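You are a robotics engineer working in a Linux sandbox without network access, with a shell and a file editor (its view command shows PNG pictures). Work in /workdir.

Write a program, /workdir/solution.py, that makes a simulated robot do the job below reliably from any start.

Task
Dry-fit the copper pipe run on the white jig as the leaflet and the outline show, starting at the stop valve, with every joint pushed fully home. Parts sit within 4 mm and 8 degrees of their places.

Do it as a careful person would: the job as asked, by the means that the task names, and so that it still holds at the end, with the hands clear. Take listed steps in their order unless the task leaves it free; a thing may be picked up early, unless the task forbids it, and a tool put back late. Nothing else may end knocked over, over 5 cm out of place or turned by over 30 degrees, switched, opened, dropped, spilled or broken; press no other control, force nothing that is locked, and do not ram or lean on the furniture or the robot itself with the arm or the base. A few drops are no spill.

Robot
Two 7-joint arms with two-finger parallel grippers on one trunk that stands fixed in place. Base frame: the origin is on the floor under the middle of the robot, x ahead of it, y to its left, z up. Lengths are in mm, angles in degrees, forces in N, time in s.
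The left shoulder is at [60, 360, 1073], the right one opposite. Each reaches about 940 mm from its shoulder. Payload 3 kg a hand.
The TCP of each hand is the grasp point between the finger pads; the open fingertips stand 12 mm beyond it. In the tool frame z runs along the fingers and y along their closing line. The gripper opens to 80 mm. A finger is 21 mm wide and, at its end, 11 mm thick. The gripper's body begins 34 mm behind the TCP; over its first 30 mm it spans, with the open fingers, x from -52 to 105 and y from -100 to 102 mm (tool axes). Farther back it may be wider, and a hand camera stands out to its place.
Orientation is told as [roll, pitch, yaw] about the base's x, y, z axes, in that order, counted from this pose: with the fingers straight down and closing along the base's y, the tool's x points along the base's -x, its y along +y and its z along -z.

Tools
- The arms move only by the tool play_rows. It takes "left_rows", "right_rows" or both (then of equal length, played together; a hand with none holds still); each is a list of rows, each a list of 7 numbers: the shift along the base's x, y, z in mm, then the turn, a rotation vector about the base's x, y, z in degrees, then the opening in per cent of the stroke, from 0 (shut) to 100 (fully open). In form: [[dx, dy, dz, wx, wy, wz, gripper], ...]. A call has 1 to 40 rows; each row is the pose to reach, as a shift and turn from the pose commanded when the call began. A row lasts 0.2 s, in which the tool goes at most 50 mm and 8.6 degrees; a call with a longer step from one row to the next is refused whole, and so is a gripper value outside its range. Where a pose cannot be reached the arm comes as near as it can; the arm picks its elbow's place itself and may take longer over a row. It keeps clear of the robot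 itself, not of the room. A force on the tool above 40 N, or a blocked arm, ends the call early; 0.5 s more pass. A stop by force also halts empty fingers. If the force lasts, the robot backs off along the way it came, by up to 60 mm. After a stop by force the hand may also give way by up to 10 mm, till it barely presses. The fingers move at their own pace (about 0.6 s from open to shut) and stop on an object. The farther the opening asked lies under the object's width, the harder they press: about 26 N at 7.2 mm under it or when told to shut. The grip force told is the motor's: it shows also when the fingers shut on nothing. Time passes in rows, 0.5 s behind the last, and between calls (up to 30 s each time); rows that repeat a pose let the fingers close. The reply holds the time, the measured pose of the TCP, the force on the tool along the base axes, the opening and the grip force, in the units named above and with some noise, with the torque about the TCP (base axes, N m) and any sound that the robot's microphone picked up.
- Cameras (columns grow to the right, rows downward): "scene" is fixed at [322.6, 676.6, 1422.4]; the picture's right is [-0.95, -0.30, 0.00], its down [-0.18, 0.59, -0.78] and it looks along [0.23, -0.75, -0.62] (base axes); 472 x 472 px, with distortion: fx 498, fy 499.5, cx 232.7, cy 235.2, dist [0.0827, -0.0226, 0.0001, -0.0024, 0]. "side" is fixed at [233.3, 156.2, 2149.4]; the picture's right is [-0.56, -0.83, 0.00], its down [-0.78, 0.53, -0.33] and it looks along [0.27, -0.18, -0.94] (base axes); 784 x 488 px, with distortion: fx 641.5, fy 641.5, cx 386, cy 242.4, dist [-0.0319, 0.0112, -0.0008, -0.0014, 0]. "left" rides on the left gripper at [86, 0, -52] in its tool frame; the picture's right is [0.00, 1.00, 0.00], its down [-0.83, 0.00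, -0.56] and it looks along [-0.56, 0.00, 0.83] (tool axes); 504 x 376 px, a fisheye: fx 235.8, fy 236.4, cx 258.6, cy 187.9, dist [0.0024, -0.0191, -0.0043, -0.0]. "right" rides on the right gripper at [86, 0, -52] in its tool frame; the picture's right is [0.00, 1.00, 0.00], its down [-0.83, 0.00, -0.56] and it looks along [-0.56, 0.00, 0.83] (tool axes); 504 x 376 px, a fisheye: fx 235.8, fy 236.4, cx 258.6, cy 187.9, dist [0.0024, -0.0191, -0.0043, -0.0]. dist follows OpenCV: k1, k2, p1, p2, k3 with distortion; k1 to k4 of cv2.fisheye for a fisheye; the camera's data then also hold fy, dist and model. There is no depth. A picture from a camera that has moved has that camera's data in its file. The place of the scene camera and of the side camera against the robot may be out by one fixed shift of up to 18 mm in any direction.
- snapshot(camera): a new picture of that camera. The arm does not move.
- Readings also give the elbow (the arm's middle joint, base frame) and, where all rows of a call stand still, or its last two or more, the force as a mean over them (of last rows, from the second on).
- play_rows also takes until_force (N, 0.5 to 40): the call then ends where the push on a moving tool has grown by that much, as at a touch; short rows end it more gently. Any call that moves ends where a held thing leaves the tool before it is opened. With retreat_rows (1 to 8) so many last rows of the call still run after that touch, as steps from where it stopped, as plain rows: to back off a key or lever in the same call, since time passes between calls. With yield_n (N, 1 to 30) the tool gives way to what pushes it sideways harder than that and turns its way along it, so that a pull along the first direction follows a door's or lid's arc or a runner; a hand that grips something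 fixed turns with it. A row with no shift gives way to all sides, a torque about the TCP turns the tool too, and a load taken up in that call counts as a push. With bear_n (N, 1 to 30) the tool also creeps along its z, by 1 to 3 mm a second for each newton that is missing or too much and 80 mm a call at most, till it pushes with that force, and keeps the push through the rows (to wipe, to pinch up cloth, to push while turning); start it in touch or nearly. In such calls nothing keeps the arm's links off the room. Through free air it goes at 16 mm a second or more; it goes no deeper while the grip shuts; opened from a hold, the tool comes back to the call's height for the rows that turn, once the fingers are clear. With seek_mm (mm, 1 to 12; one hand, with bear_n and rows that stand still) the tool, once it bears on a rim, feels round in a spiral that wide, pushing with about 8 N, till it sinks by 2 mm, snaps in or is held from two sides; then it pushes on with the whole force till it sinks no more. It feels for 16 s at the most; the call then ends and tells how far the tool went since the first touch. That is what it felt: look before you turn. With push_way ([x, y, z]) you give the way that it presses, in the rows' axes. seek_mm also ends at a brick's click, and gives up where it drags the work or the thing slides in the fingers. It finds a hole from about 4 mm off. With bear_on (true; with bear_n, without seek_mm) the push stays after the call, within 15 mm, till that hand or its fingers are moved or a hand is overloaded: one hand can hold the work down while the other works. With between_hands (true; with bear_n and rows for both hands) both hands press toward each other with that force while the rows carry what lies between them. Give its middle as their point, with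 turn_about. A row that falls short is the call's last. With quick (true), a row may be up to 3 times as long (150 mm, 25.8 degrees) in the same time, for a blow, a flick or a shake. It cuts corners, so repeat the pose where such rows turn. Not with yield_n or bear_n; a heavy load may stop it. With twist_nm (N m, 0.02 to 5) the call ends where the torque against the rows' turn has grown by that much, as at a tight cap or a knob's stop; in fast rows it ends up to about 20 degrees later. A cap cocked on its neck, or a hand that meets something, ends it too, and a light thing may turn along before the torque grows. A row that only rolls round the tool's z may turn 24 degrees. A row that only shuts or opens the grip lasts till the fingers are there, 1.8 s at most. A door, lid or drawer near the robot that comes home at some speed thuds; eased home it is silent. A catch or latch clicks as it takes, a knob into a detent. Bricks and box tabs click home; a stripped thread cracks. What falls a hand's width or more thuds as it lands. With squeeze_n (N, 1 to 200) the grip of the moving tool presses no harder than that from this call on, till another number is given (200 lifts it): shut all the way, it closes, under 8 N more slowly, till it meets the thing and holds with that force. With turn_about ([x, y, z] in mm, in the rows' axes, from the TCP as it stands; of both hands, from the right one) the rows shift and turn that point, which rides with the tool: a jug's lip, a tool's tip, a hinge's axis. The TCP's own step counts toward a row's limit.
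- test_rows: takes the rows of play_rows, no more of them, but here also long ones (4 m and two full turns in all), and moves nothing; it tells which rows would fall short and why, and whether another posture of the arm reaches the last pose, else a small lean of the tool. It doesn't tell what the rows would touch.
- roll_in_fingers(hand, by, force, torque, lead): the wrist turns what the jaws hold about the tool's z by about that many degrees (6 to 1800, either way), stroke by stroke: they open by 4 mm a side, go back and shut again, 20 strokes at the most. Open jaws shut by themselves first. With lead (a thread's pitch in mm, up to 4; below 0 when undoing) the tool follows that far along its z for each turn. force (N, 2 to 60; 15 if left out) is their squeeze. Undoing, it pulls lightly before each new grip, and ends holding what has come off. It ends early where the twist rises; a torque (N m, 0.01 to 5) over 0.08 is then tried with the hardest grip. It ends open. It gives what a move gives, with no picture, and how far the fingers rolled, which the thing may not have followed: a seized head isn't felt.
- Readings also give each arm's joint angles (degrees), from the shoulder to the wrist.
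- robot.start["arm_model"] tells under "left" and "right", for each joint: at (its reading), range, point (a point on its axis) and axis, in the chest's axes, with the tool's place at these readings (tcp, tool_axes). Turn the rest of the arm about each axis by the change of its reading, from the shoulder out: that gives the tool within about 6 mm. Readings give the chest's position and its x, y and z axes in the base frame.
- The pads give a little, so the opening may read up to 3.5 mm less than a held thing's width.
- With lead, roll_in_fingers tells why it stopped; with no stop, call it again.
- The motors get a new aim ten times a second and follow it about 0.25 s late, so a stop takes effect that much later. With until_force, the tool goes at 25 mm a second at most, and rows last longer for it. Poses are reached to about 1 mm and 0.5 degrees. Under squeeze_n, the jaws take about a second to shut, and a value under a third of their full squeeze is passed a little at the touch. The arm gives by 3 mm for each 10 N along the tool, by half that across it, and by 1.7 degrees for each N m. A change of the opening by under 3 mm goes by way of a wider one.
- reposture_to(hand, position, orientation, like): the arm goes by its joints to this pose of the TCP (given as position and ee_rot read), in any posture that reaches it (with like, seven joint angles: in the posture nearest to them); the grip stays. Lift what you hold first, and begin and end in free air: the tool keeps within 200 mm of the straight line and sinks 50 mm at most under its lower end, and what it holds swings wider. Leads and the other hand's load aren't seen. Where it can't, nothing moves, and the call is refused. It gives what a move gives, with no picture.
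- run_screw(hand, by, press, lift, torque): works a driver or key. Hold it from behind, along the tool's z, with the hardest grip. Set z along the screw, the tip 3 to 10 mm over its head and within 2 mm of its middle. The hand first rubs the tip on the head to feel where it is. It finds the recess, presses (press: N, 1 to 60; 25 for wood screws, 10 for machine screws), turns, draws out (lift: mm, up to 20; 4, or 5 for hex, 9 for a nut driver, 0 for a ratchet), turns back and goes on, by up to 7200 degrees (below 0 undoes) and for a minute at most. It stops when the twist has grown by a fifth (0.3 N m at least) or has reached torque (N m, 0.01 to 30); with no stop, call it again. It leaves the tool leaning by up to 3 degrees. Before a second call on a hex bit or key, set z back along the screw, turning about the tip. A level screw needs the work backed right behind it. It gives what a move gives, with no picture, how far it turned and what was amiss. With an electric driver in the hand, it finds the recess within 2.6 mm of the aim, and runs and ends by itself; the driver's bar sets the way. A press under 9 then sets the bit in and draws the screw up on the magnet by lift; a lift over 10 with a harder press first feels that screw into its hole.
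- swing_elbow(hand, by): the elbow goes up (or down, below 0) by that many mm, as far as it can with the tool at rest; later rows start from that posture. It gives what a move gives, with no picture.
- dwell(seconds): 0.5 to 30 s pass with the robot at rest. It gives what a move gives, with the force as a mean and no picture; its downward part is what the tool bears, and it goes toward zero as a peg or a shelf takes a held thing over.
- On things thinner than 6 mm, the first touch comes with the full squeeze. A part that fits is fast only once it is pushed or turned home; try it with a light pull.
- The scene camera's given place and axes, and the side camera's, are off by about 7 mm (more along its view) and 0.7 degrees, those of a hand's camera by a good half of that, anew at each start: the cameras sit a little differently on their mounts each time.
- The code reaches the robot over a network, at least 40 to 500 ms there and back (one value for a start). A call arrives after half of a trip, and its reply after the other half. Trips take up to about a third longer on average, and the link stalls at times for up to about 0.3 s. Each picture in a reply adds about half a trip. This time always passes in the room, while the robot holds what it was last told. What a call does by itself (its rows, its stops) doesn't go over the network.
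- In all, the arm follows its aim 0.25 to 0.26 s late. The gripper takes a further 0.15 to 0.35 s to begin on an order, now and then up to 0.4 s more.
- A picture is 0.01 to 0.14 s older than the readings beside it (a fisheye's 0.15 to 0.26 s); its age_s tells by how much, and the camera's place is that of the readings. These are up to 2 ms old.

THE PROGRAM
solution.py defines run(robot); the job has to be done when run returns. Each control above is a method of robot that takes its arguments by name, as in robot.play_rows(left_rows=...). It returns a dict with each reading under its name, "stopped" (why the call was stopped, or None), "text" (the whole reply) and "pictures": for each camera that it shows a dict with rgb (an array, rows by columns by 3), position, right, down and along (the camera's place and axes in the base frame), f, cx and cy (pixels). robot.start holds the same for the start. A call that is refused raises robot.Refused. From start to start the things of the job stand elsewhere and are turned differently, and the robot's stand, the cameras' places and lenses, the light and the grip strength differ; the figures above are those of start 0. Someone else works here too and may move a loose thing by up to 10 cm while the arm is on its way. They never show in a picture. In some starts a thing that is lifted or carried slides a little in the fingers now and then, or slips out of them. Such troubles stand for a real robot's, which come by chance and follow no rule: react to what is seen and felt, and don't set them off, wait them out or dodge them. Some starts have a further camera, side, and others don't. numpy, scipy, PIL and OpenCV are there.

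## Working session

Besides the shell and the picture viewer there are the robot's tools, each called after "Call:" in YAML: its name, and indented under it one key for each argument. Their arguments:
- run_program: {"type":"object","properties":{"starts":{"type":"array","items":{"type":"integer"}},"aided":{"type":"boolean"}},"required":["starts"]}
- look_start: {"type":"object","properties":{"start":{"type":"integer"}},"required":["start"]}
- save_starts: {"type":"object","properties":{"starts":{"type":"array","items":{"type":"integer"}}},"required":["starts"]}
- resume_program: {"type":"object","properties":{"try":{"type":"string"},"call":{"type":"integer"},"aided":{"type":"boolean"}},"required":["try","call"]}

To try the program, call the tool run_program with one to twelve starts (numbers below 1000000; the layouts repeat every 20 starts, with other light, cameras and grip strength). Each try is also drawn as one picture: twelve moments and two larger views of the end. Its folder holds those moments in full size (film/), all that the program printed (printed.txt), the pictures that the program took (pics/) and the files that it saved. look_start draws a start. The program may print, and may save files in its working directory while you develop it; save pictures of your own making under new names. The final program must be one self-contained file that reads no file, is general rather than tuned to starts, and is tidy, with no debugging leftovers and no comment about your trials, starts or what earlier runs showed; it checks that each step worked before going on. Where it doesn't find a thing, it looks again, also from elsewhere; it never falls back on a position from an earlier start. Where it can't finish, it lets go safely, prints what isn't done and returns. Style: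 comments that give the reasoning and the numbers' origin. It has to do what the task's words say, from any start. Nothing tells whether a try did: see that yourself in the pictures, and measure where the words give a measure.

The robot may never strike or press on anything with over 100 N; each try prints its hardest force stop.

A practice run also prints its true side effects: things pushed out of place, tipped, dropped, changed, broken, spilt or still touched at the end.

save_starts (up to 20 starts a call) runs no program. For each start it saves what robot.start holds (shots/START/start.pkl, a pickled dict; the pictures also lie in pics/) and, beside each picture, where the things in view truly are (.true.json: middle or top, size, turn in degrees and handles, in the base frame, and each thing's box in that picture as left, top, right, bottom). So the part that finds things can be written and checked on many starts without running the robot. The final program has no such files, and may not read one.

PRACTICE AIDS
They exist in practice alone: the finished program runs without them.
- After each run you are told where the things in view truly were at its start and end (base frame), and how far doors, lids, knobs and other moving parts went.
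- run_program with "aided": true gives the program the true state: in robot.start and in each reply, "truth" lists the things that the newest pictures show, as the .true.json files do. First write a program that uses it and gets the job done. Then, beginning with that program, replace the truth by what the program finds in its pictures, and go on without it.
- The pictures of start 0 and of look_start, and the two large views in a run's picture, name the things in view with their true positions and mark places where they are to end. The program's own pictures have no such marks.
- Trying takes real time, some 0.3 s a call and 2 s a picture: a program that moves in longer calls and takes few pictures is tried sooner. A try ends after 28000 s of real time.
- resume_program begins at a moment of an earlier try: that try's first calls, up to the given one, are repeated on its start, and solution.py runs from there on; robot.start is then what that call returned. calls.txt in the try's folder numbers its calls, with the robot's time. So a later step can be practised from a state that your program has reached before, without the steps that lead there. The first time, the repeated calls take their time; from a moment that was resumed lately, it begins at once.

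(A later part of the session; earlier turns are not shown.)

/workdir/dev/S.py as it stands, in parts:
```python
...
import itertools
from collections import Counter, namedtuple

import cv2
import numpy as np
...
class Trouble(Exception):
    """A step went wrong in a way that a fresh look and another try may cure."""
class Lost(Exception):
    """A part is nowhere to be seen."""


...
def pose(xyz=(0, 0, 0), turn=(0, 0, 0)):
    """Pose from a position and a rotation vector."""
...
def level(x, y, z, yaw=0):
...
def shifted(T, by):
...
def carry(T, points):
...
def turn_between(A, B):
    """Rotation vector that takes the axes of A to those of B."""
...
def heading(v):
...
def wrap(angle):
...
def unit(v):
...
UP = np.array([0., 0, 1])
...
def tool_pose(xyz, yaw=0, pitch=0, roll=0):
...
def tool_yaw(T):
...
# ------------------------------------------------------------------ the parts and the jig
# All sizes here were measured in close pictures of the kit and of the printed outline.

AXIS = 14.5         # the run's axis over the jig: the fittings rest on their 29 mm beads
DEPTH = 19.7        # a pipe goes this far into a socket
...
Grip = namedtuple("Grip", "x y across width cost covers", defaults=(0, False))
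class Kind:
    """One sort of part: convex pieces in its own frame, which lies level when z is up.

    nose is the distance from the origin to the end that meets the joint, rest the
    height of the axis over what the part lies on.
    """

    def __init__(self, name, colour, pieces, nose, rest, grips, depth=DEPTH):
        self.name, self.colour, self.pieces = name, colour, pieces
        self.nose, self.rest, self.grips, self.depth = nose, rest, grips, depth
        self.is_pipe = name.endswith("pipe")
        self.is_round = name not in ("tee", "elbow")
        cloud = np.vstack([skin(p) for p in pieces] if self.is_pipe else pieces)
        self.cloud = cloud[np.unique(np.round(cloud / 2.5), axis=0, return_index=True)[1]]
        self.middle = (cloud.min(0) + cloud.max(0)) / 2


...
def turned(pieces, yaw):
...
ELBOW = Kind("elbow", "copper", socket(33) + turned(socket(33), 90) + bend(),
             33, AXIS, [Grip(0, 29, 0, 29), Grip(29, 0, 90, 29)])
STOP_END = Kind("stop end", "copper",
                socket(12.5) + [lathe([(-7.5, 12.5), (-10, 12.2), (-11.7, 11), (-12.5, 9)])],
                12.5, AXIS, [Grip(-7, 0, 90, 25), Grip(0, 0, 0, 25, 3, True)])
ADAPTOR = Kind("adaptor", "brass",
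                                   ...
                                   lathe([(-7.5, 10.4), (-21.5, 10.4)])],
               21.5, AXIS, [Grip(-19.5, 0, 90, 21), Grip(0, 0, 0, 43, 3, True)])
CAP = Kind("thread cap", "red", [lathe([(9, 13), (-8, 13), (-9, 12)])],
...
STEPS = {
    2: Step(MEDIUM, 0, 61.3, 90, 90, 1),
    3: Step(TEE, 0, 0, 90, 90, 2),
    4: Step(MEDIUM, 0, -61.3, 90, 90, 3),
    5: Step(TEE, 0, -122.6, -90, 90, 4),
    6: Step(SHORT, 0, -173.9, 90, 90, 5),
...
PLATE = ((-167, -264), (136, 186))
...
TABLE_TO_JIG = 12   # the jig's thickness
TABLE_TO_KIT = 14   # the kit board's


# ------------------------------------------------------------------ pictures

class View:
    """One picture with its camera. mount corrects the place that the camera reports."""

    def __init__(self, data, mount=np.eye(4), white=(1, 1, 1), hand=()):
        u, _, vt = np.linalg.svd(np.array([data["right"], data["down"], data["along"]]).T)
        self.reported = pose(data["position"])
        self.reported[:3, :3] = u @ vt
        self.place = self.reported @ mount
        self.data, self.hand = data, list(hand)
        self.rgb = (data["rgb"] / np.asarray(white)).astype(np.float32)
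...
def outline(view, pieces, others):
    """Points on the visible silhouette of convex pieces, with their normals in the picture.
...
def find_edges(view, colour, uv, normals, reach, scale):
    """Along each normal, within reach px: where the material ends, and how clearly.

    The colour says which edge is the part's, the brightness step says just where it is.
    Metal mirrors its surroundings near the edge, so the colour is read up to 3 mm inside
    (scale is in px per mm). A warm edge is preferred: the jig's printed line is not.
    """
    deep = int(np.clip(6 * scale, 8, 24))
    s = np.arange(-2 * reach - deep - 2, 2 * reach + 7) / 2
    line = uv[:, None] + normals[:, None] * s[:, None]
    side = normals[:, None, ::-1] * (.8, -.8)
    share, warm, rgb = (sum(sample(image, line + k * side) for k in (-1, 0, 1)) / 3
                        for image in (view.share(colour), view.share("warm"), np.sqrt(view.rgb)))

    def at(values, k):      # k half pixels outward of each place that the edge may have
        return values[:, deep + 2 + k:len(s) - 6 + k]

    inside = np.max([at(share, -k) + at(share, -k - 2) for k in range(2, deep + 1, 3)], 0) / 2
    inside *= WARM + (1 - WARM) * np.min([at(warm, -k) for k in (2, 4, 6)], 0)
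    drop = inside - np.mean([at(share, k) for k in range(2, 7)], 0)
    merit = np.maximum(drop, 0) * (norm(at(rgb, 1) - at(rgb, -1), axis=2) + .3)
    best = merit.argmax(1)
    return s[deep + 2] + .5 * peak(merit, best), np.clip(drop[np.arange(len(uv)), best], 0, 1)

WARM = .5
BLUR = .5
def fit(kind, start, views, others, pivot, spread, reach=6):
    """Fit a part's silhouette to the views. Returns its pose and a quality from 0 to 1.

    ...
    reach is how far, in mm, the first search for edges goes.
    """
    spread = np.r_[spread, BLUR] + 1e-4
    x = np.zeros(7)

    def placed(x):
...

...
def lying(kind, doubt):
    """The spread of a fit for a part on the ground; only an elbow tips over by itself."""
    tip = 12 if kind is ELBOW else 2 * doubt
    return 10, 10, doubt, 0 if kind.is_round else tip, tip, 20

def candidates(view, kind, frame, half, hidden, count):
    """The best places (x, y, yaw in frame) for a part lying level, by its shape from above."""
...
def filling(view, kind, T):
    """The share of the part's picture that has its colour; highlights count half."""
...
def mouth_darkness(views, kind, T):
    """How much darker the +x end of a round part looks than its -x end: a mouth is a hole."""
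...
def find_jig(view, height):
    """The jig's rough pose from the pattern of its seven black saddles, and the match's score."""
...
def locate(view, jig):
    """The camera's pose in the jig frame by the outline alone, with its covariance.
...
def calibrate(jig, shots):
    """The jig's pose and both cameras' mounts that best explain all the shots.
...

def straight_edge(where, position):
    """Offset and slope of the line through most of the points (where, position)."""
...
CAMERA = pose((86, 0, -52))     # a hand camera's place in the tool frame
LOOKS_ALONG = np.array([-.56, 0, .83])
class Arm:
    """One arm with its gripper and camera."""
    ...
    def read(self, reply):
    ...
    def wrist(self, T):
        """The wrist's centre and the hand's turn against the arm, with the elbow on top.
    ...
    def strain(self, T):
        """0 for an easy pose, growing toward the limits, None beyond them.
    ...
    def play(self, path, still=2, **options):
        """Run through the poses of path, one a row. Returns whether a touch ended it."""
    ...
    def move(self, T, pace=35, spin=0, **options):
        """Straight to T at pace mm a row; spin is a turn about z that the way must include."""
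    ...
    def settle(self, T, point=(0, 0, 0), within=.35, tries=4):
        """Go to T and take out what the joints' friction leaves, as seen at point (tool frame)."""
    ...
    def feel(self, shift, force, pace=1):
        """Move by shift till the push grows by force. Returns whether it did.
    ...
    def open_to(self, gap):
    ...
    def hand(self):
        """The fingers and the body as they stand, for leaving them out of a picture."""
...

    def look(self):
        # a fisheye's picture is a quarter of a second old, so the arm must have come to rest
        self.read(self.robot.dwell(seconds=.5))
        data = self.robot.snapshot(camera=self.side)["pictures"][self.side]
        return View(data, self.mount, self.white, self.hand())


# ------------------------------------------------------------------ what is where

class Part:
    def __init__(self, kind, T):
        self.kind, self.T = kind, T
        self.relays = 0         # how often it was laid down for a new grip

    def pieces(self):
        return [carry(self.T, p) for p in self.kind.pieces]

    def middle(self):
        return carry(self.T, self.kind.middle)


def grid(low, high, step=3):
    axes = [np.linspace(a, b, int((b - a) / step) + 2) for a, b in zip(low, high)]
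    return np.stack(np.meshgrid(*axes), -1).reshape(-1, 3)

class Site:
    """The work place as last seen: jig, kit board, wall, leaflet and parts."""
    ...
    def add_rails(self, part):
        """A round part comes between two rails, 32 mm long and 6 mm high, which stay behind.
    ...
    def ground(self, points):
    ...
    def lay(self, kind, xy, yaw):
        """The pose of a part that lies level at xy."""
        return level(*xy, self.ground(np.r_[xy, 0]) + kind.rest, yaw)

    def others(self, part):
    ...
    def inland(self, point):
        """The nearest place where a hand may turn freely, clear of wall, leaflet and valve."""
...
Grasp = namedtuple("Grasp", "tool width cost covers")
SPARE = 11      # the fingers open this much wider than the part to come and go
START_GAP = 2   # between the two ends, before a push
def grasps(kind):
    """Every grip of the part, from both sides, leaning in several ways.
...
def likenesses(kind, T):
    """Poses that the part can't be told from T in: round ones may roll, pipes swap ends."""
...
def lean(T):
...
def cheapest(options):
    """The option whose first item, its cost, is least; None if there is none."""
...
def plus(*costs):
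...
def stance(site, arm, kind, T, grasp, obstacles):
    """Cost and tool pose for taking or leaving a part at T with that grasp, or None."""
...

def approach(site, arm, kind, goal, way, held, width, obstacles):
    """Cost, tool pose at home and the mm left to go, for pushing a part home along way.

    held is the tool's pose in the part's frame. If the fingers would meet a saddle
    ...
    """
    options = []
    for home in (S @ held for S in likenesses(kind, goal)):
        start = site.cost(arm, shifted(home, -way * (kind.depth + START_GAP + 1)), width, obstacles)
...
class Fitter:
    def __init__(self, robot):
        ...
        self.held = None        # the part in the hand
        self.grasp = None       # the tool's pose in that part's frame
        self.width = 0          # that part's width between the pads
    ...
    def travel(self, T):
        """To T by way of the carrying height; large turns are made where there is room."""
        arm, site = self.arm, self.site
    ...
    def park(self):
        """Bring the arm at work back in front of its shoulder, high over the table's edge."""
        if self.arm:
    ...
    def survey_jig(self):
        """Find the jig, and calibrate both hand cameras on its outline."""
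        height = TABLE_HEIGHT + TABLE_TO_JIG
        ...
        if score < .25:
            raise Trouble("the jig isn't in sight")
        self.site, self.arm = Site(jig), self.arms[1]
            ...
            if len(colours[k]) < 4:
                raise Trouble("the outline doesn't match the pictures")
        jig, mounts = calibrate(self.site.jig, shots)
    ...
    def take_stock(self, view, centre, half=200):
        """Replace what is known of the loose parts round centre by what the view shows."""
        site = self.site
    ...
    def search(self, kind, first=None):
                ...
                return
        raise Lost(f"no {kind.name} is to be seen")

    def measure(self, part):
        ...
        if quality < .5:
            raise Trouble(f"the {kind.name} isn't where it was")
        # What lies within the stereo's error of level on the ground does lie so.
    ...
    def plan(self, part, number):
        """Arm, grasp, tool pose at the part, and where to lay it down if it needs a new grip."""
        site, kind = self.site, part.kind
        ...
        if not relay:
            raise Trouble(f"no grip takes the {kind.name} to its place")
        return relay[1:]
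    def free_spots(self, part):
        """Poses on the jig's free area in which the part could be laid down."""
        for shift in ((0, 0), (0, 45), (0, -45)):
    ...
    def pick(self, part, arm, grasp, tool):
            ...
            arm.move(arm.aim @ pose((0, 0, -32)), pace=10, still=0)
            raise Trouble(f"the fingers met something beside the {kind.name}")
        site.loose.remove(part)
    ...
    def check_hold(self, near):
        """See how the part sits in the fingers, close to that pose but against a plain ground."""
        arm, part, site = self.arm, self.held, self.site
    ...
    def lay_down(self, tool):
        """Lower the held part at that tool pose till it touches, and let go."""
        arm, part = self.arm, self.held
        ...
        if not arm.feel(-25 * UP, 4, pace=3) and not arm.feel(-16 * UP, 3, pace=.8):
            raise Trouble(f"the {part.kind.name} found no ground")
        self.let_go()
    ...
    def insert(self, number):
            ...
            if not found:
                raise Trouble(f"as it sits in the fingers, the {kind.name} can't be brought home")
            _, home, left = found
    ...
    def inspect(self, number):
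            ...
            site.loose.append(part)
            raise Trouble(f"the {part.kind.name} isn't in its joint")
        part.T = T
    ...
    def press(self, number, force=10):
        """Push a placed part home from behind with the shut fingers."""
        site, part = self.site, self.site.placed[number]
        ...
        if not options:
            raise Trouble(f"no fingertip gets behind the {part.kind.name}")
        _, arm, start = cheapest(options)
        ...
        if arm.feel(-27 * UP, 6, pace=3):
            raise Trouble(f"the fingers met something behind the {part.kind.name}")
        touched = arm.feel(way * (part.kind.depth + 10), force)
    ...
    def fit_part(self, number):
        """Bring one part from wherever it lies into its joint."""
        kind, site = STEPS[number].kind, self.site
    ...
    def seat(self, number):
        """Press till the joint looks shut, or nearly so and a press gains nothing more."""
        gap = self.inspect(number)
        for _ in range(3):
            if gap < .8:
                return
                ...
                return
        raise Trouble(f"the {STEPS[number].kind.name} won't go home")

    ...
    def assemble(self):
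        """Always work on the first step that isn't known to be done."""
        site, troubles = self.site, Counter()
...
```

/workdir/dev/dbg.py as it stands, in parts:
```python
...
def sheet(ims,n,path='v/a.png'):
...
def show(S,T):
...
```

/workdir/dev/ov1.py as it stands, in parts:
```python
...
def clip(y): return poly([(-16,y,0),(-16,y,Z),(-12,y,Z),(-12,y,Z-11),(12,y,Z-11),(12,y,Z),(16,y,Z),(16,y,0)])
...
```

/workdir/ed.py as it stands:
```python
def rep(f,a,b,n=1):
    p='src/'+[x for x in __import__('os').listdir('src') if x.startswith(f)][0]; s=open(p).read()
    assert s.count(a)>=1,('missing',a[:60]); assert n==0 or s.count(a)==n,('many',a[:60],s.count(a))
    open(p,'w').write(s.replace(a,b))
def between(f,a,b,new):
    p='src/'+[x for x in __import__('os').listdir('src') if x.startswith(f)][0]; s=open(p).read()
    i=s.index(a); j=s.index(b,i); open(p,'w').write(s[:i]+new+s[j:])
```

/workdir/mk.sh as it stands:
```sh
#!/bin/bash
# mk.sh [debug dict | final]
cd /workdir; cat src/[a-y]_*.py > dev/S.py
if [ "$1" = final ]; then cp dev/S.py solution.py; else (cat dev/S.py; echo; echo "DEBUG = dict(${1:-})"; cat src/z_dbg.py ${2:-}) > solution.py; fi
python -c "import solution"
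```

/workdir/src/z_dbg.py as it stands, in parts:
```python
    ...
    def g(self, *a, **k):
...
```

```bash
cd /workdir && cat > /tmp/e.py <<'EOF'
from ed import *
# ---- parts
rep('b','''    nose is the distance from the origin to the end that meets the joint, rest the
    height of the axis over what the part lies on.
    """

    def __init__(self, name, colour, pieces, nose, rest, grips, depth=DEPTH):
        self.name, self.colour, self.pieces = name, colour, pieces
        self.nose, self.rest, self.grips, self.depth = nose, rest, grips, depth
        self.is_pipe = name.endswith("pipe")
        self.is_round = name not in ("tee", "elbow")
''','''    nose is the distance from the origin to the end that meets the joint. Lying by itself,
    the part has its origin rest over the ground, and its nose dips by dip degrees.
    """

    def __init__(self, name, colour, pieces, nose, rest, grips, depth=DEPTH, dip=0):
        self.name, self.colour, self.pieces, self.grips = name, colour, pieces, grips
        self.nose, self.rest, self.depth, self.dip = nose, rest, depth, dip
        self.is_pipe = name.endswith("pipe")
        self.is_round = name not in ("tee", "elbow")
        self.is_small = self.is_round and not self.is_pipe
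''')
rep('b','''12.5, AXIS, [Grip(-7, 0, 90, 25), Grip(0, 0, 0, 25, 3, True)])''','''12.5, AXIS, [Grip(-2, 0, 90, 29), Grip(0, 0, 0, 25, 3, True)], dip=3)''')
rep('b','''21.5, AXIS, [Grip(-19.5, 0, 90, 21), Grip(0, 0, 0, 43, 3, True)])''','''21.5, 13.7, [Grip(-19.5, 0, 90, 21), Grip(0, 0, 0, 43, 3, True)], dip=-3)''')
rep('b','''TABLE_TO_KIT = 14   # the kit board's
''','''TABLE_TO_KIT = 14   # the kit board's


def upstream(number):
    """The steps that lead from that one back to the valve, nearest first."""
    joins = STEPS[number].joins
    return [joins, *upstream(joins)] if joins in STEPS else []


def line_end(number):
    """The last step of the straight line that the step's part is pushed along."""
    onward = [n for n, step in STEPS.items() if (step.joins, step.push) == (number, STEPS[number].push)]
    return line_end(onward[0]) if onward else number
''')
# ---- see
rep('c','''    inside *= WARM + (1 - WARM) * np.min([at(warm, -k) for k in (2, 4, 6)], 0)''','''    inside *= .5 + .5 * np.min([at(warm, -k) for k in (2, 4, 6)], 0)''')
rep('c','''WARM = .5
BLUR = .5
''','''
''')
rep('c','np.r_[spread, BLUR]','np.r_[spread, .5]')
rep('c','''    """The spread of a fit for a part on the ground; only an elbow tips over by itself."""
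    tip = 12 if kind is ELBOW else 2 * doubt''','''    """The spread of a fit for a part on the ground. Elbows and stop ends tip over their beads."""
    tip = 12 if kind in (ELBOW, STOP_END) else 2 * doubt''')
# ---- arm
rep('e','''    def look(self):
        # a fisheye's picture is a quarter of a second old, so the arm must have come to rest
        self.read(self.robot.dwell(seconds=.5))
        data = self.robot.snapshot(camera=self.side)["pictures"][self.side]
        return View(data, self.mount, self.white, self.hand())
''','''    def look(self):
        # a fisheye's picture is a quarter of a second old, so the arm must have come to rest
        self.read(self.robot.dwell(seconds=.5))
        data = self.robot.snapshot(camera=self.side)["pictures"][self.side]
        return View(data, self.mount, self.white, self.hand())

    def shut(self):
        self.opening = 0
        self.play([self.aim], still=5)

    def release(self, gap):
        """Open to that gap, and draw the fingers out along themselves."""
        self.open_to(min(gap, 80))
        self.move(self.aim @ pose((0, 0, -32)), pace=10, still=0)
''')
# ---- site
rep('f','''        """The pose of a part that lies level at xy."""
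        return level(*xy, self.ground(np.r_[xy, 0]) + kind.rest, yaw)
''','''        """The pose of a part that lies at xy."""
        return level(*xy, self.ground(np.r_[xy, 0]) + kind.rest, yaw) @ pose(turn=(0, kind.dip, 0))

    def drawn(self, number):
        """The place of a step's part on the outline."""
        step = STEPS[number]
        return self.jig @ level(step.x, step.y, AXIS, step.yaw)

    def way(self, number):
        """The direction in which a step's part is pushed home."""
        return (self.jig @ level(0, 0, 0, STEPS[number].push))[:3, 0]

    def astray(self, number, point):
        """How far a placed part has carried the point from where the outline has it."""
        if number not in self.placed:
            return np.zeros(3)      # the valve is fixed
        return (carry(self.placed[number].T @ inv(self.drawn(number)), point) - point) * (1, 1, 0)

    def goal(self, number):
        """Where a step's part is at home, in line with the part that it joins."""
        step, drawn = STEPS[number], self.drawn(number)
        mouth = drawn[:3, 3] + self.way(number) * (step.kind.nose - step.kind.depth)
        return shifted(drawn, self.astray(step.joins, mouth))
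''')
EOF
python /tmp/e.py
cat > src/h_job.py <<'EOF'
# ------------------------------------------------------------------ feeling for a joint

class Aim:
    """What is believed about where a joint's middle is, across the way of pushing and upward.

    The pictures and the grasp give it to about 0.5 mm, now and then to 1.3 mm. A joint takes
    an end that is within 0.7 mm, so an end that meets the rim rules out a disc of that size.
    """
    places = np.array(list(itertools.product(np.arange(-3, 3.1, .25), repeat=2)))
    catches = np.exp(-2 * norm(places[:, None] - places, axis=2) ** 2)

    def __init__(self):
        off = norm(self.places - (0, -.2), axis=1)      # too low is harmless: the jig holds it up
        self.belief = np.exp(-.5 * (off / .5) ** 2) + .04 * np.exp(-.5 * (off / 1.3) ** 2)

    def best(self):
        return self.places[(self.catches @ self.belief).argmax()]

    def rule_out(self, aimed, met):
        self.belief *= np.clip((norm(self.places - met, axis=1) - .45) / .4, .05, 1)
        self.belief *= np.clip(norm(self.places - aimed, axis=1) / .6, .5, 1)

    def loosen(self):
        """After new pictures, what was felt before counts only half."""
        self.belief **= .5


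# ------------------------------------------------------------------ the job

CARRY = 62      # the TCP's height over the jig on the way: the load just clears the other parts
RELAY = (-90, -113)     # the middle of the jig's largest free area, which both arms reach
TABLE_HEIGHT = 740      # only a first guess: the calibration measures the jig's height
# Views of the outline: target x and y, the hand's yaw, pitch and roll, distance. Turns show how
# a camera sits sideways, leans how far back it sits, targets far apart how the jig is turned.
CALIBRATION = [(-30, -100, 0, 20, 0, 260), (0, -210, 0, 0, 0, 190), (-50, -215, -45, 25, 0, 175),
               (-20, -110, -75, 15, 0, 200), (60, -110, 0, 20, 20, 175), (-70, -10, 0, 20, -20, 175),
               (20, 0, 45, 10, 0, 190), (-40, -30, 100, 20, 0, 200), (-40, -200, 90, 10, 0, 190)]
# Pushing on a branch shoves the line that it comes from sideways, by the 3 mm of play in the
# saddles. So these pipes are set straight again before these steps, and at the end.
STRAIGHTEN = {10: [4], 12: [4], 14: [10, 6], "end": [6]}


class Fitter:
    def __init__(self, robot):
        self.robot = robot
        self.arms = [Arm(robot, side) for side in ("right", "left")]
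        self.arm = None         # the one at work; the other one waits aside
        self.site = None
        self.held = None        # the part in the hand
        self.grasp = None       # the tool's pose in that part's frame
        self.width = 0          # that part's width between the pads
        self.seated = set()     # the steps that were seen to be done
        self.focus = None       # where the part in question was last seen

    # ---- getting about

    def travel(self, T):
        """To T by way of the carrying height; large turns are made where there is room."""
        arm, site = self.arm, self.site
        start, floor = arm.aim, site.jig[2, 3] + CARRY
        a, b = (np.r_[S[:2, 3], max(S[2, 3], floor)] for S in (start, T))
        turn = wrap(tool_yaw(T) - tool_yaw(start))
        # of the two ways round, take the one that stays within the last joint's range
        needed = (arm.wrist(T)[1] - arm.wrist(start)[1]
                  + heading(b - arm.shoulder) - heading(a - arm.shoulder))
        turn += 360 * round((needed - turn) / 360)
        stations = [(a, start, 0), (b, T, turn), (T[:3, 3], T, 0)]
        if abs(turn) > 12 or norm(b - a) > 130:
            stations[1:2] = [(site.inland(a), start, 0), (site.inland(b), T, turn), (b, T, 0)]
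        for point, axes, spin in stations:
            station = shifted(axes, point - axes[:3, 3])
            if norm(point - arm.aim[:3, 3]) > 2 or norm(turn_between(arm.aim, station)) > 1:
                arm.move(station, spin=spin)

    def park(self):
        """Bring the arm at work back in front of its shoulder, high over the table's edge."""
        if self.arm:
            arm, top = self.arm, self.site.jig[2, 3]
            self.travel(tool_pose((*self.site.inland(arm.aim[:3, 3])[:2], top + 200)))
            # the left arm has no wall on its side and can stand farther out
            front = arm.shoulder + (320, 0, 0)
            x, y, _ = front + (0, 200, 0) if arm.outward > 0 else self.site.inland(front)
            arm.move(tool_pose((x, y, top + 280)))
            self.arm = None

    def use(self, arm):
        if arm is not self.arm:
            self.park()
            self.arm, here = arm, arm.aim[:3, 3]
            arm.move(shifted(arm.aim, self.site.inland(here + (60, 0, 0)) - here))

    def viewpoint(self, arm, points, way, distance):
        """Cost and tool pose for a picture of all the points, from about the direction way."""
        site, target = self.site, (points.min(0) + points.max(0)) / 2
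        obstacles, options = site.obstacles(), []
        inward = unit((site.inland(arm.shoulder + (400, 0, 0)) - target) * (1, 1, 0))
        if self.held:   # the hand must lean aside for the camera to see past its load
            rolls, load = (0, 25, -25), unit(carry(inv(self.grasp @ CAMERA), self.held.kind.cloud))
        else:
            rolls, load = (0,), -UP[None]
        for give in (0, .2, .4, .7, 1):
            eye = target + distance * unit(way + give * inward)
            for yaw, pitch, roll in itertools.product(range(-180, 180, 30), (0, 15, 30, -15), rolls):
                T = tool_pose(eye, yaw, pitch, roll) @ inv(CAMERA)
                rays = unit((points - eye) @ T[:3, :3])
                # the picture is free from 11 degrees behind the camera to 52 toward the fingers
                ahead = np.degrees(np.arctan2(-rays[:, 0], rays[:, 2]))
                if (-11 < ahead.min() and ahead.max() < 52 and abs(rays[:, 1]).max() < .76
                        and (rays @ load.T).max() < .997 and T[2, 3] > site.jig[2, 3] + CARRY - 5):
                    options.append((plus(site.cost(arm, T, 80, obstacles), 8 * give,
                                         (abs(pitch) + abs(roll)) / 40,
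                                         abs(wrap(yaw - tool_yaw(arm.aim))) / 60), T))
            if give and cheapest(options):
                return cheapest(options)

    def look_at(self, points, way, distance):
        """A picture of the points, by the arm at work unless the other is much better placed."""
        options = [(found[0] + 4 * (arm is not self.arm), arm, found[1])
                   for arm in ([self.arm] if self.held else self.arms)
                   if (found := self.viewpoint(arm, points, way, distance))]
        if not options:
            raise Trouble("no camera gets a view of the place")
        _, arm, T = cheapest(options)
        self.use(arm)
        if not self.held:
            arm.opening = 80    # the fingers leave the picture on the way
        self.travel(T)
        return arm.look()

    def look_over(self, spot, way=UP):
        """Take stock of the loose parts round that spot."""
        spot = np.r_[spot[:2], self.site.jig[2, 3]]
        ring = spot + 130 * np.array([(1, 0, 0), (-1, 0, 0), (0, 1, 0), (0, -1, 0)])
        self.take_stock(self.look_at(ring, way, 290), spot)

    # ---- surveying

    def survey_jig(self):
        """Find the jig, and calibrate both hand cameras on its outline."""
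        height = TABLE_HEIGHT + TABLE_TO_JIG
        score, jig = max((find_jig(View(data), height) for data in self.robot.start["pictures"].values()),
                         key=lambda found: found[0])
        for arm, y in itertools.product(self.arms, (200, 380)):
            if score < .25:     # look again from over the middle of the table
                start = arm.aim
                arm.move(tool_pose((480, arm.shoulder[1] - arm.outward * y, height + 320)))
                score, jig = find_jig(arm.look(), height)
                arm.move(start)
        if score < .25:
            raise Lost("the jig isn't in sight")
        self.site, self.arm = Site(jig), self.arms[1]
        shots, colours = [], ([], [])
        for k, arm in enumerate(self.arms):
            self.use(arm)
            for x, y, yaw, pitch, roll, distance in CALIBRATION:
                T = tool_pose(carry(self.site.jig, (x, y, 0)), -arm.outward * yaw, pitch, roll)
                T = T @ pose(-distance * LOOKS_ALONG) @ inv(CAMERA)
                for _ in range(5):
                    if arm.strain(T) is None:
                        T = shifted(T, 30 * unit((arm.shoulder - T[:3, 3]) * (1, 1, .3)))
                if arm.strain(T) is None:
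                    continue
                self.travel(T)
                view = arm.look()
                if not shots and (closer := find_jig(view, height))[0] > .25:
                    self.site = Site(closer[1])
                if found := locate(view, self.site.jig):
                    shots.append((k, view.reported, *found))
                    colour, seen = view.plan(view.data["rgb"], self.site.jig @ pose((*RELAY, 0)), 50, 4)
                    colours[k].append(colour[seen].astype(float))
            if len(colours[k]) < 4:
                raise Trouble("the outline doesn't match the pictures")
        jig, mounts = calibrate(self.site.jig, shots)
        self.site = Site(jig)
        for arm, mount, colour in zip(self.arms, mounts, map(np.vstack, colours)):
            colour = colour[(colour.max(1) < 250) & (colour.min(1) > 60)]
            arm.mount, arm.white = mount, np.median(colour / colour[:, 1:2], 0)

    def survey_table(self):
        """Find the kit board with its parts, the wall at the table's end and the leaflet."""
        site = self.site
        table = site.jig @ pose((0, 0, -TABLE_TO_JIG))
        self.use(self.arms[0])
        target, leaflet = carry(table, (-20, PLATE[0][1], 0)), []
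        for height in (330, 290):   # first from the jig's end, then from over the board
            self.travel(tool_pose(site.inland(target + (-40, 0, height)), 0, 12) @ inv(CAMERA))
            view = self.arm.look()
            board, size, wall = find_board(view, table)
            leaflet = leaflet or find_leaflet(view, table)
            target, site.walls = board[:3, 3], [wall, *leaflet]
        site.boards[1:] = [(board, -size / 2, size / 2)]
        self.take_stock(view, target)
        for part in site.loose:
            if part.kind.is_round:
                site.add_rails(part)

    def take_stock(self, view, centre, half=200):
        """Replace what is known of the loose parts round centre by what the view shows."""
        site = self.site
        frame = level(*centre[:2], site.jig[2, 3] + AXIS)
        site.loose = [p for p in site.loose if abs(p.middle() - centre)[:2].max() > half - 40]
        known = [*site.placed.values(), *site.loose]
        hidden = site.valve + [piece for p in known for piece in p.pieces()]
        missing = Counter(step.kind for step in STEPS.values()) - Counter(p.kind for p in known)
        found = []
        for kind, count in missing.items():
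            for x, y, yaw in candidates(view, kind, frame, half, hidden, count + 4):
                # follow the line of sight to the height at which it would lie there
                point, eye = carry(frame, (x, y, 0)), view.place[:3, 3]
                point += (point - eye) * (site.ground(point) + kind.rest - point[2]) / (point - eye)[2]
                for extra in (0, 90, 180, 270) if kind.is_small else (0,):
                    T = site.lay(kind, point[:2], yaw + extra)
                    T, quality = fit(kind, T, [view], hidden, T, lying(kind, .5), 5)
                    found.append((quality * filling(view, kind, T) ** .5, Part(kind, T)))
        # Best first, with a bonus for size: an elbow's shape is also found within a tee.
        taken = []
        for quality, part in sorted(found, key=lambda f: -f[0] - len(f[1].kind.cloud) ** .5 / 200):
            core = carry(part.T, part.kind.cloud[::7] * .7 + part.kind.middle * .3)
            if quality > .4 and missing[part.kind] and all(
                    norm(core[:, None] - other, axis=2).min() > 4 for other in taken):
                missing[part.kind] -= 1
                taken.append(core)
                site.loose.append(part)

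    def search(self, kind):
        """Look over the table till a loose part of that kind is known."""
        site = self.site
        spots = [site.boards[1][0][:3, 3]]
        spots += [carry(site.jig, (x, y, 0)) for x, y in
                  ((-20, -150), (0, 80), (60, -330), (-80, -560), (90, -560), (-200, -200), (0, 300))]
        for way, spot in itertools.product((UP, unit(UP + (0, .5, 0))), spots):
            if any(p.kind is kind for p in site.loose):
                return
            with suppress(Trouble):     # some spots are out of reach
                self.look_over(spot, way)
        raise Lost(f"no {kind.name} is to be seen")

    def measure(self, part):
        """Two close pictures from opposite sides give a loose part's full pose."""
        kind, site = part.kind, self.site
        side = unit(part.T[:3, 0] * (1, 1, 0))      # so that one of them looks into the mouth
        if kind.is_pipe:
            side = np.cross(UP, side)
        if side @ ((self.arm.tool @ CAMERA)[:3, 3] - part.middle()) < 0:
            side = -side
        points, others = part.points(1.2), site.others(part)
        views = [self.look_at(points, unit(UP + sign * .55 * side), 160) for sign in (1, -1)]

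        def merit(found):   # the outline of a small round part is much the same end for end
            mouth = mouth_darkness(views, kind, found[0]) if kind.is_small else 0
            return found[1] + np.clip(.3 * mouth, -.2, .2)

        starts = [part.T] if not kind.is_round else [
            site.lay(kind, part.T[:2, 3], heading(part.T[:3, 0]) + yaw)
            for yaw in (range(0, 360, 45) if kind.is_small else (0,))]
        T, quality = max((fit(kind, T, views, others, T, lying(kind, 3), 7) for T in starts), key=merit)
        if quality < .5:
            raise Trouble(f"the {kind.name} isn't where it was")
        # What lies within the stereo's error of flat on the ground does lie so.
        flat = site.lay(kind, T[:2, 3], heading(T[:3, 0]))
        if abs(flat[2, 3] - T[2, 3]) < 2.5 and norm(turn_between(flat, T)) < 5:
            T, _ = fit(kind, flat, views, others, flat, (3, 3, .1, .1, .1, 5), 2)
        part.T = T

    # ---- handling

    def plan(self, part, number):
        """Arm, grasp, tool pose at the part, and where to lay it down if it needs a new grip."""
        site, kind = self.site, part.kind
        obstacles = site.obstacles(but=part)
        every = sorted(grasps(kind), key=lambda g: g.cost)
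        joining = {}

        def direct(T, enough=0):
            """The best way to take the part from T straight to its joint."""
            best = None
            for (k, grasp), arm in itertools.product(enumerate(every), self.arms):
                if best and (grasp.cost > best[0] or best[0] < enough):
                    break
                take = None if grasp.covers else stance(site, arm, kind, T, grasp, obstacles)
                if take and (k, arm) not in joining:
                    joining[k, arm] = approach(site, arm, number, grasp.tool, grasp.width, obstacles)
                if take and joining[k, arm]:
                    cost = grasp.cost + take[0] + joining[k, arm][0] + .5 * (arm is not self.arm)
                    if not best or cost < best[0]:
                        best = cost, arm, grasp, take[1]
            return best

        best = direct(part.T)
        if best and (best[0] < 7 or part.relays):
            return *best[1:], None
        takes = sorted(((grasp.cost + take[0], arm, grasp, take[1]) for grasp in every for arm in self.arms
                        if (take := stance(site, arm, kind, part.T, grasp, obstacles))), key=lambda t: t[0])
        options = []
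        for spot in self.free_spots(part):
            for cost, arm, grasp, tool in takes[:12]:
                if leave := stance(site, arm, kind, spot, grasp, obstacles):
                    if onward := direct(spot, enough=3):
                        options.append((.3 * (cost + leave[0]) + onward[0], arm, grasp, tool, leave[1]))
                    break
        relay = cheapest(options)
        if best and (not relay or best[0] < relay[0] + 3):
            return *best[1:], None
        if not relay:
            raise Trouble(f"no grip takes the {kind.name} to its place")
        return relay[1:]

    def free_spots(self, part):
        """Poses on the jig's free area in which the part could be laid down."""
        for shift in ((0, 0), (0, 45), (0, -45)):
            xy = carry(self.site.jig, (*np.add(RELAY, shift), 0))[:2]
            if all(norm(p.middle()[:2] - xy) > p.kind.nose + part.kind.nose + 15
                   for p in self.site.loose if p is not part):
                return [self.site.lay(part.kind, xy, yaw) for yaw in range(0, 360, 45)]
        return []

    def grip(self, tool, width, name):
        """Bring the fingers down round something that wide, and shut them on it."""
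        arm = self.arm
        arm.opening = min(width + SPARE, 80)
        arm.settle(tool @ pose((0, 0, -30)), within=.6, tries=2)
        blocked = arm.feel(tool[:3, 2] * 29, 7, pace=3)
        if not blocked:
            arm.settle(tool, within=.5, tries=2)
            arm.shut()
        # the pads give by up to 3.5 mm
        if blocked or not -4.5 < arm.width - width < 2.5:
            self.site.misses.append(tool)
            found = "met something beside" if blocked else f"shut to {arm.width:.0f} mm on"
            arm.release(width + SPARE)
            raise Trouble(f"the fingers {found} the {name}")

    def pick(self, part, number, arm, grasp, tool):
        kind, site = part.kind, self.site
        self.use(arm)
        arm.opening = 80
        self.travel(tool @ pose((0, 0, -55)))
        # a last look: it may have been moved in the meantime
        T, quality = fit(kind, part.T, [arm.look()], site.others(part), part.T, (3, 3, .1, .1, .1, 3), 4)
        shift = T[:3, 3] - part.T[:3, 3]
        if quality < .45 or norm(shift) > 3:
            raise Trouble(f"the {kind.name} isn't where it was")
        self.grip(shifted(tool, shift / 2), grasp.width, kind.name)
        site.loose.remove(part)
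        self.held, self.grasp, self.width = part, inv(part.T) @ tool, grasp.width
        if norm(part.T[:3, 3] - site.drawn(number)[:3, 3]) < kind.depth + 4:
            arm.feel(-10 * site.way(number), 8)     # left from an earlier try, it may hang on the joint
        arm.move(shifted(arm.aim, 20 * UP), pace=8, still=0)

    def holding(self):
        """Whether there is still something between the pads."""
        return self.held is not None and self.arm.width > self.width - 6

    def check_hold(self, near):
        """See how the part sits in the fingers, close to that pose but against a plain ground."""
        arm, part, site = self.arm, self.held, self.site
        kind, obstacles = part.kind, site.obstacles()
        tree = cKDTree(obstacles[:, :3])

        def clutter(T):
            eye, cloud = (T @ CAMERA)[:3, 3], carry(T @ inv(self.grasp), kind.cloud[::5])
            behind = eye + (cloud - eye) * np.arange(1.2, 3, .04)[:, None, None]
            return (tree.query(behind, distance_upper_bound=6)[0] < 6).any(0).mean()

        places = [shifted(near, (x, y, 10)) for x, y in itertools.product((0, -35, 35, -65), (0, -35, 35))]
        place = cheapest((plus(site.cost(arm, T, self.width, obstacles + (0, 0, 0, 3)), 8 * clutter(T),
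                               norm(T[:3, 3] - near[:3, 3]) / 80), T) for T in places)
        self.travel(place[1] if place else near)
        view = arm.look()
        if not self.holding():
            raise Trouble(f"the {kind.name} has left the fingers")
        part.T = arm.tool @ inv(self.grasp)
        others, rolls = site.others(part), not kind.is_round
        # The pads fix it across the fingers; it can slide and swing between them.
        starts = [arm.tool @ pose((0, 0, slide), (0, swing, 0)) @ inv(self.grasp)
                  for slide, swing in ((0, 0), (0, -9), (0, 9), (7, 0))]
        spread = 4, .4, 4, 3 * rolls, 6, .5 if kind.is_pipe else 3
        fits = [fit(kind, T, [view], others, arm.tool, spread, 6) for T in starts]
        T, quality = max(fits, key=lambda f: f[1] + .05 * (f is fits[0]))
        # Only a shift across the line of sight is seen well enough to tell a slip by.
        before, after = (carry(S, kind.cloud) - view.place[:3, 3] for S in (part.T, T))
        moved = norm(np.cross(unit(before), after), axis=1).max()
        note("hold", quality, moved, inv(arm.tool) @ T @ self.grasp)
        if quality < .45:
            raise Trouble(f"the {kind.name} doesn't sit in the fingers as it was taken")
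        if moved > 2.5:
            self.grasp = inv(T) @ arm.tool
            raise Trouble(f"the {kind.name} has slid in the fingers")
        T, _ = fit(kind, part.T, [view], others, arm.tool, (.7, .4, .4, .5 * rolls, .5, .5), 2)
        note("tight", inv(arm.tool) @ T @ self.grasp)
        self.grasp = inv(T) @ arm.tool

    def let_go(self):
        part, self.held = self.held, None
        part.T = self.arm.tool @ inv(self.grasp)
        self.site.loose.append(part)
        self.focus = part.middle()
        self.arm.release(self.width + 7)

    def lay_down(self, tool):
        """Lower the held part at that tool pose till it touches, and let go."""
        arm, part = self.arm, self.held
        self.travel(shifted(tool, 35 * UP))
        if not self.holding():
            raise Trouble(f"the {part.kind.name} has left the fingers")
        if not arm.feel(-25 * UP, 4, pace=3) and not arm.feel(-16 * UP, 3, pace=.8):
            raise Trouble(f"the {part.kind.name} found no ground")
        self.let_go()
        part.relays += 1

    def put_aside(self):
        """Empty the hand, onto the jig's free area."""
        if self.holding():
            site, part = self.site, self.held
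            grasp, obstacles = Grasp(self.grasp, self.width, 0, False), site.obstacles()
            places = [stance(site, self.arm, part.kind, T, grasp, obstacles) for T in self.free_spots(part)]
            if any(places):
                return self.lay_down(cheapest(filter(None, places))[1])
            # It has swung too far in the fingers to be laid flat: set it down as it hangs.
            tool = tool_pose(carry(site.jig, (*RELAY, AXIS + 5)), tool_yaw(self.arm.aim))
            self.lay_down(tool)
        self.held = None

    # ---- joining

    def insert(self, number):
        """Bring the held part in front of its joint, feel for the joint and push the part in."""
        site, part, aim = self.site, self.held, Aim()
        for tries in (3, 5, 7):
            self.check_hold(shifted(self.entry(number)[0], 35 * UP))
            if self.enter(number, aim, tries):
                self.let_go()
                site.loose.remove(part)
                site.placed[number] = part
                return
            self.arm.move(shifted(self.arm.aim, 35 * UP), pace=10, still=0)
            if STEPS[number].joins in site.placed:      # pushes on its rim may have shifted it
                self.inspect(STEPS[number].joins)
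            aim.loosen()
        raise Trouble(f"the {part.kind.name} didn't find its joint")

    def entry(self, number):
        """The tool pose with the held part just short of its joint, and the mm left for a fingertip."""
        site, kind = self.site, self.held.kind
        found = approach(site, self.arm, number, self.grasp, self.width, site.obstacles())
        if not found:
            raise Trouble(f"as it sits in the fingers, the {kind.name} can't be brought home")
        return shifted(found[1], -site.way(number) * (kind.depth + START_GAP)), found[2]

    def enter(self, number, aim, tries):
        """Try that many places for the joint, and push home at the first that takes the end."""
        arm, kind, site = self.arm, self.held.kind, self.site
        start, left = self.entry(number)
        way = site.way(number)
        axes = np.array([way, np.cross(UP, way), UP])
        nose = carry(inv(start), site.goal(number)[:3, 3] + way * (kind.nose - kind.depth - START_GAP))
        arm.move(shifted(start, 40 * UP), still=0)
        arm.settle(shifted(start, 18 * UP), nose, .5)
        if arm.feel(-17.5 * UP, 5, pace=1.5):
            early = arm.tool[2, 3] - start[2, 3]
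            note("touched", early)
            if early > 3:
                return False
            start = shifted(start, (early + .5) * UP)   # saddle and jig are a sure measure of height

        def progress():     # along the way, across it and upward, from where the ends meet
            return axes @ (carry(arm.tool, nose) - carry(start, nose)) - (START_GAP, 0, 0)

        def push(depth, force):
            """Push on to that depth, easing off sideways at each stop, as long as that gains ground."""
            reached = max(progress()[0], 0)
            while arm.feel(way * (depth - progress()[0]), force) and progress()[0] > reached + .7:
                reached = progress()[0]
                arm.play([arm.aim])
                sideways = (axes @ (arm.force - rest))[1:] @ axes[1:]
                note("  stop", progress(), axes @ (arm.force - rest))
                if norm(sideways) > 2:      # the arm gives by 0.15 to 0.3 mm for each N
                    arm.play([shifted(arm.aim, .15 * sideways)], still=0)

        for _ in range(tries):
            place = aim.best()
            arm.settle(shifted(start, place @ axes[1:]), nose, .3, 2)
            if not self.holding():
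                raise Trouble(f"the {kind.name} has left the fingers")
            rest = arm.force
            push(7, 5)
            if progress()[0] > 5:       # more than the run's play can give
                push(kind.depth - left if left else kind.depth + 5, 8)
                note("in", progress(), left)
                return True
            note("blocked", progress(), place)
            aim.rule_out(place, progress()[1:])
            arm.move(shifted(arm.aim, -way * (progress()[0] + START_GAP)), still=0)
        return False

    def inspect(self, number):
        """Look at a placed part and the fitting before it. Returns how far it stands from home.

        Once both ends of a pipe are in, only the distance of the fittings tells of its joints.
        """
        site, part, way = self.site, self.site.placed[number], self.site.way(number)
        before = next((n for n in upstream(number) if not STEPS[n].kind.is_pipe), None)
        pair = [site.placed[n] for n in (before, number) if n]
        view = self.look_at(np.vstack([p.points() for p in pair]), UP, 185)
        view.hand += [carry(self.arm.tool @ inv(self.grasp), p) for p in self.held.kind.pieces] if self.held else []
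        spread, drawn = (5, 5, .3, .5, .5, 3), site.drawn(number)
        for other in pair[:-1]:
            T, quality = fit(other.kind, other.T, [view], site.others(other), other.T, spread, 4)
            if quality < .4:
                raise Trouble(f"the {other.kind.name} isn't seen in its place")
            other.T = T
        home = shifted(drawn, way * (site.astray(before, drawn[:3, 3]) @ way))
        fits = [fit(part.kind, T, [view], site.others(part), T, spread, 4)
                for T in (shifted(home, -way * back) for back in (0, 6, 13))]
        T, quality = max(fits, key=lambda f: f[1] + .05 * (f is fits[0]))
        off = home[:3, 3] - T[:3, 3]
        gap = off @ way
        note("seen", number, quality, "gap", gap, inv(site.jig) @ pose(T[:3, 3] - drawn[:3, 3] + site.jig[:3, 3]) @ pose(turn=turn_between(drawn, T)))
        if (quality < .4 or gap > part.kind.depth - 1 or norm(off - gap * way) > 6
                or norm(turn_between(drawn, T)) > 10):
            self.give_up(number)
            raise Trouble(f"the {part.kind.name} isn't in its joint")
        part.T = T
        return gap

    def give_up(self, number):
        """Count a placed part as loose again, unless others hang on it."""
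        site = self.site
        if not any(STEPS[n].joins == number for n in site.placed):
            self.seated.discard(number)
            site.loose.append(site.placed.pop(number))
            self.focus = site.loose[-1].middle()

    def press(self, number, force=10):
        """Push a placed part home from behind with the shut fingers."""
        site, part, way = self.site, self.site.placed[number], self.site.way(number)
        cloud = carry(part.T, part.kind.cloud) - part.T[:3, 3]
        rear = part.T[:3, 3] + way * (cloud @ way)[norm(np.cross(cloud, way), axis=1) < 15].min()
        everything, rest = site.obstacles(), site.obstacles(but=part)
        options = []
        for arm, yaw, lean_out in itertools.product(self.arms, (0, 90, 180, 270), (0, 12, 24)):
            # the fingers lean away from the robot where reach or the leaflet ask for it
            T = pose(rear + 5 * UP, (0, -lean_out, 0)) @ tool_pose((0, 0, 0), heading(way) + yaw)
            for back in (15, 19, 23, 27):
                start = shifted(T, -way * back)
                cost = plus(site.cost(arm, start, 0, everything + (0, 0, 0, 2)),
                            site.cost(arm, shifted(start, way * 8), 0, rest),
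                            lean_out / 12, yaw % 180 / 45, 3 * (arm is not self.arm),
                            abs(wrap(tool_yaw(T) - tool_yaw(arm.aim))) / 180)
                if cost is not None:
                    options.append((cost, arm, start))
                    break
        if not options:
            raise Trouble(f"no fingertip gets behind the {part.kind.name}")
        _, arm, start = cheapest(options)
        self.use(arm)
        arm.opening = 0
        self.travel(shifted(start, 35 * UP))
        arm.settle(shifted(start, 27 * UP), within=1, tries=2)
        blocked = arm.feel(-27 * UP, 6, pace=3)
        if not blocked:
            touched = arm.feel(way * (part.kind.depth + 15), force)
            note("pressed", number, touched, (arm.tool[:3, 3] - rear) @ way)
            arm.move(shifted(arm.aim, -way * 6), pace=4, still=0)
        arm.move(shifted(arm.aim, 35 * UP), pace=12, still=0)
        if blocked:
            raise Trouble(f"the fingers met something behind the {part.kind.name}")

    def straighten(self, number):
        """Shut the fingers on a placed pipe: the flat pads bring it back onto the outline."""
        site, part = self.site, self.site.placed[number]
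        kind, obstacles, options = part.kind, site.obstacles(but=part), []
        for arm, x, side, pitch, roll in itertools.product(
                self.arms, np.arange(30 - kind.nose, kind.nose - 29, 2), (0, 180),
                (0, 10, -10, 20, -20), (0, 10, -10, 20, -20)):
            if not (pitch and roll):
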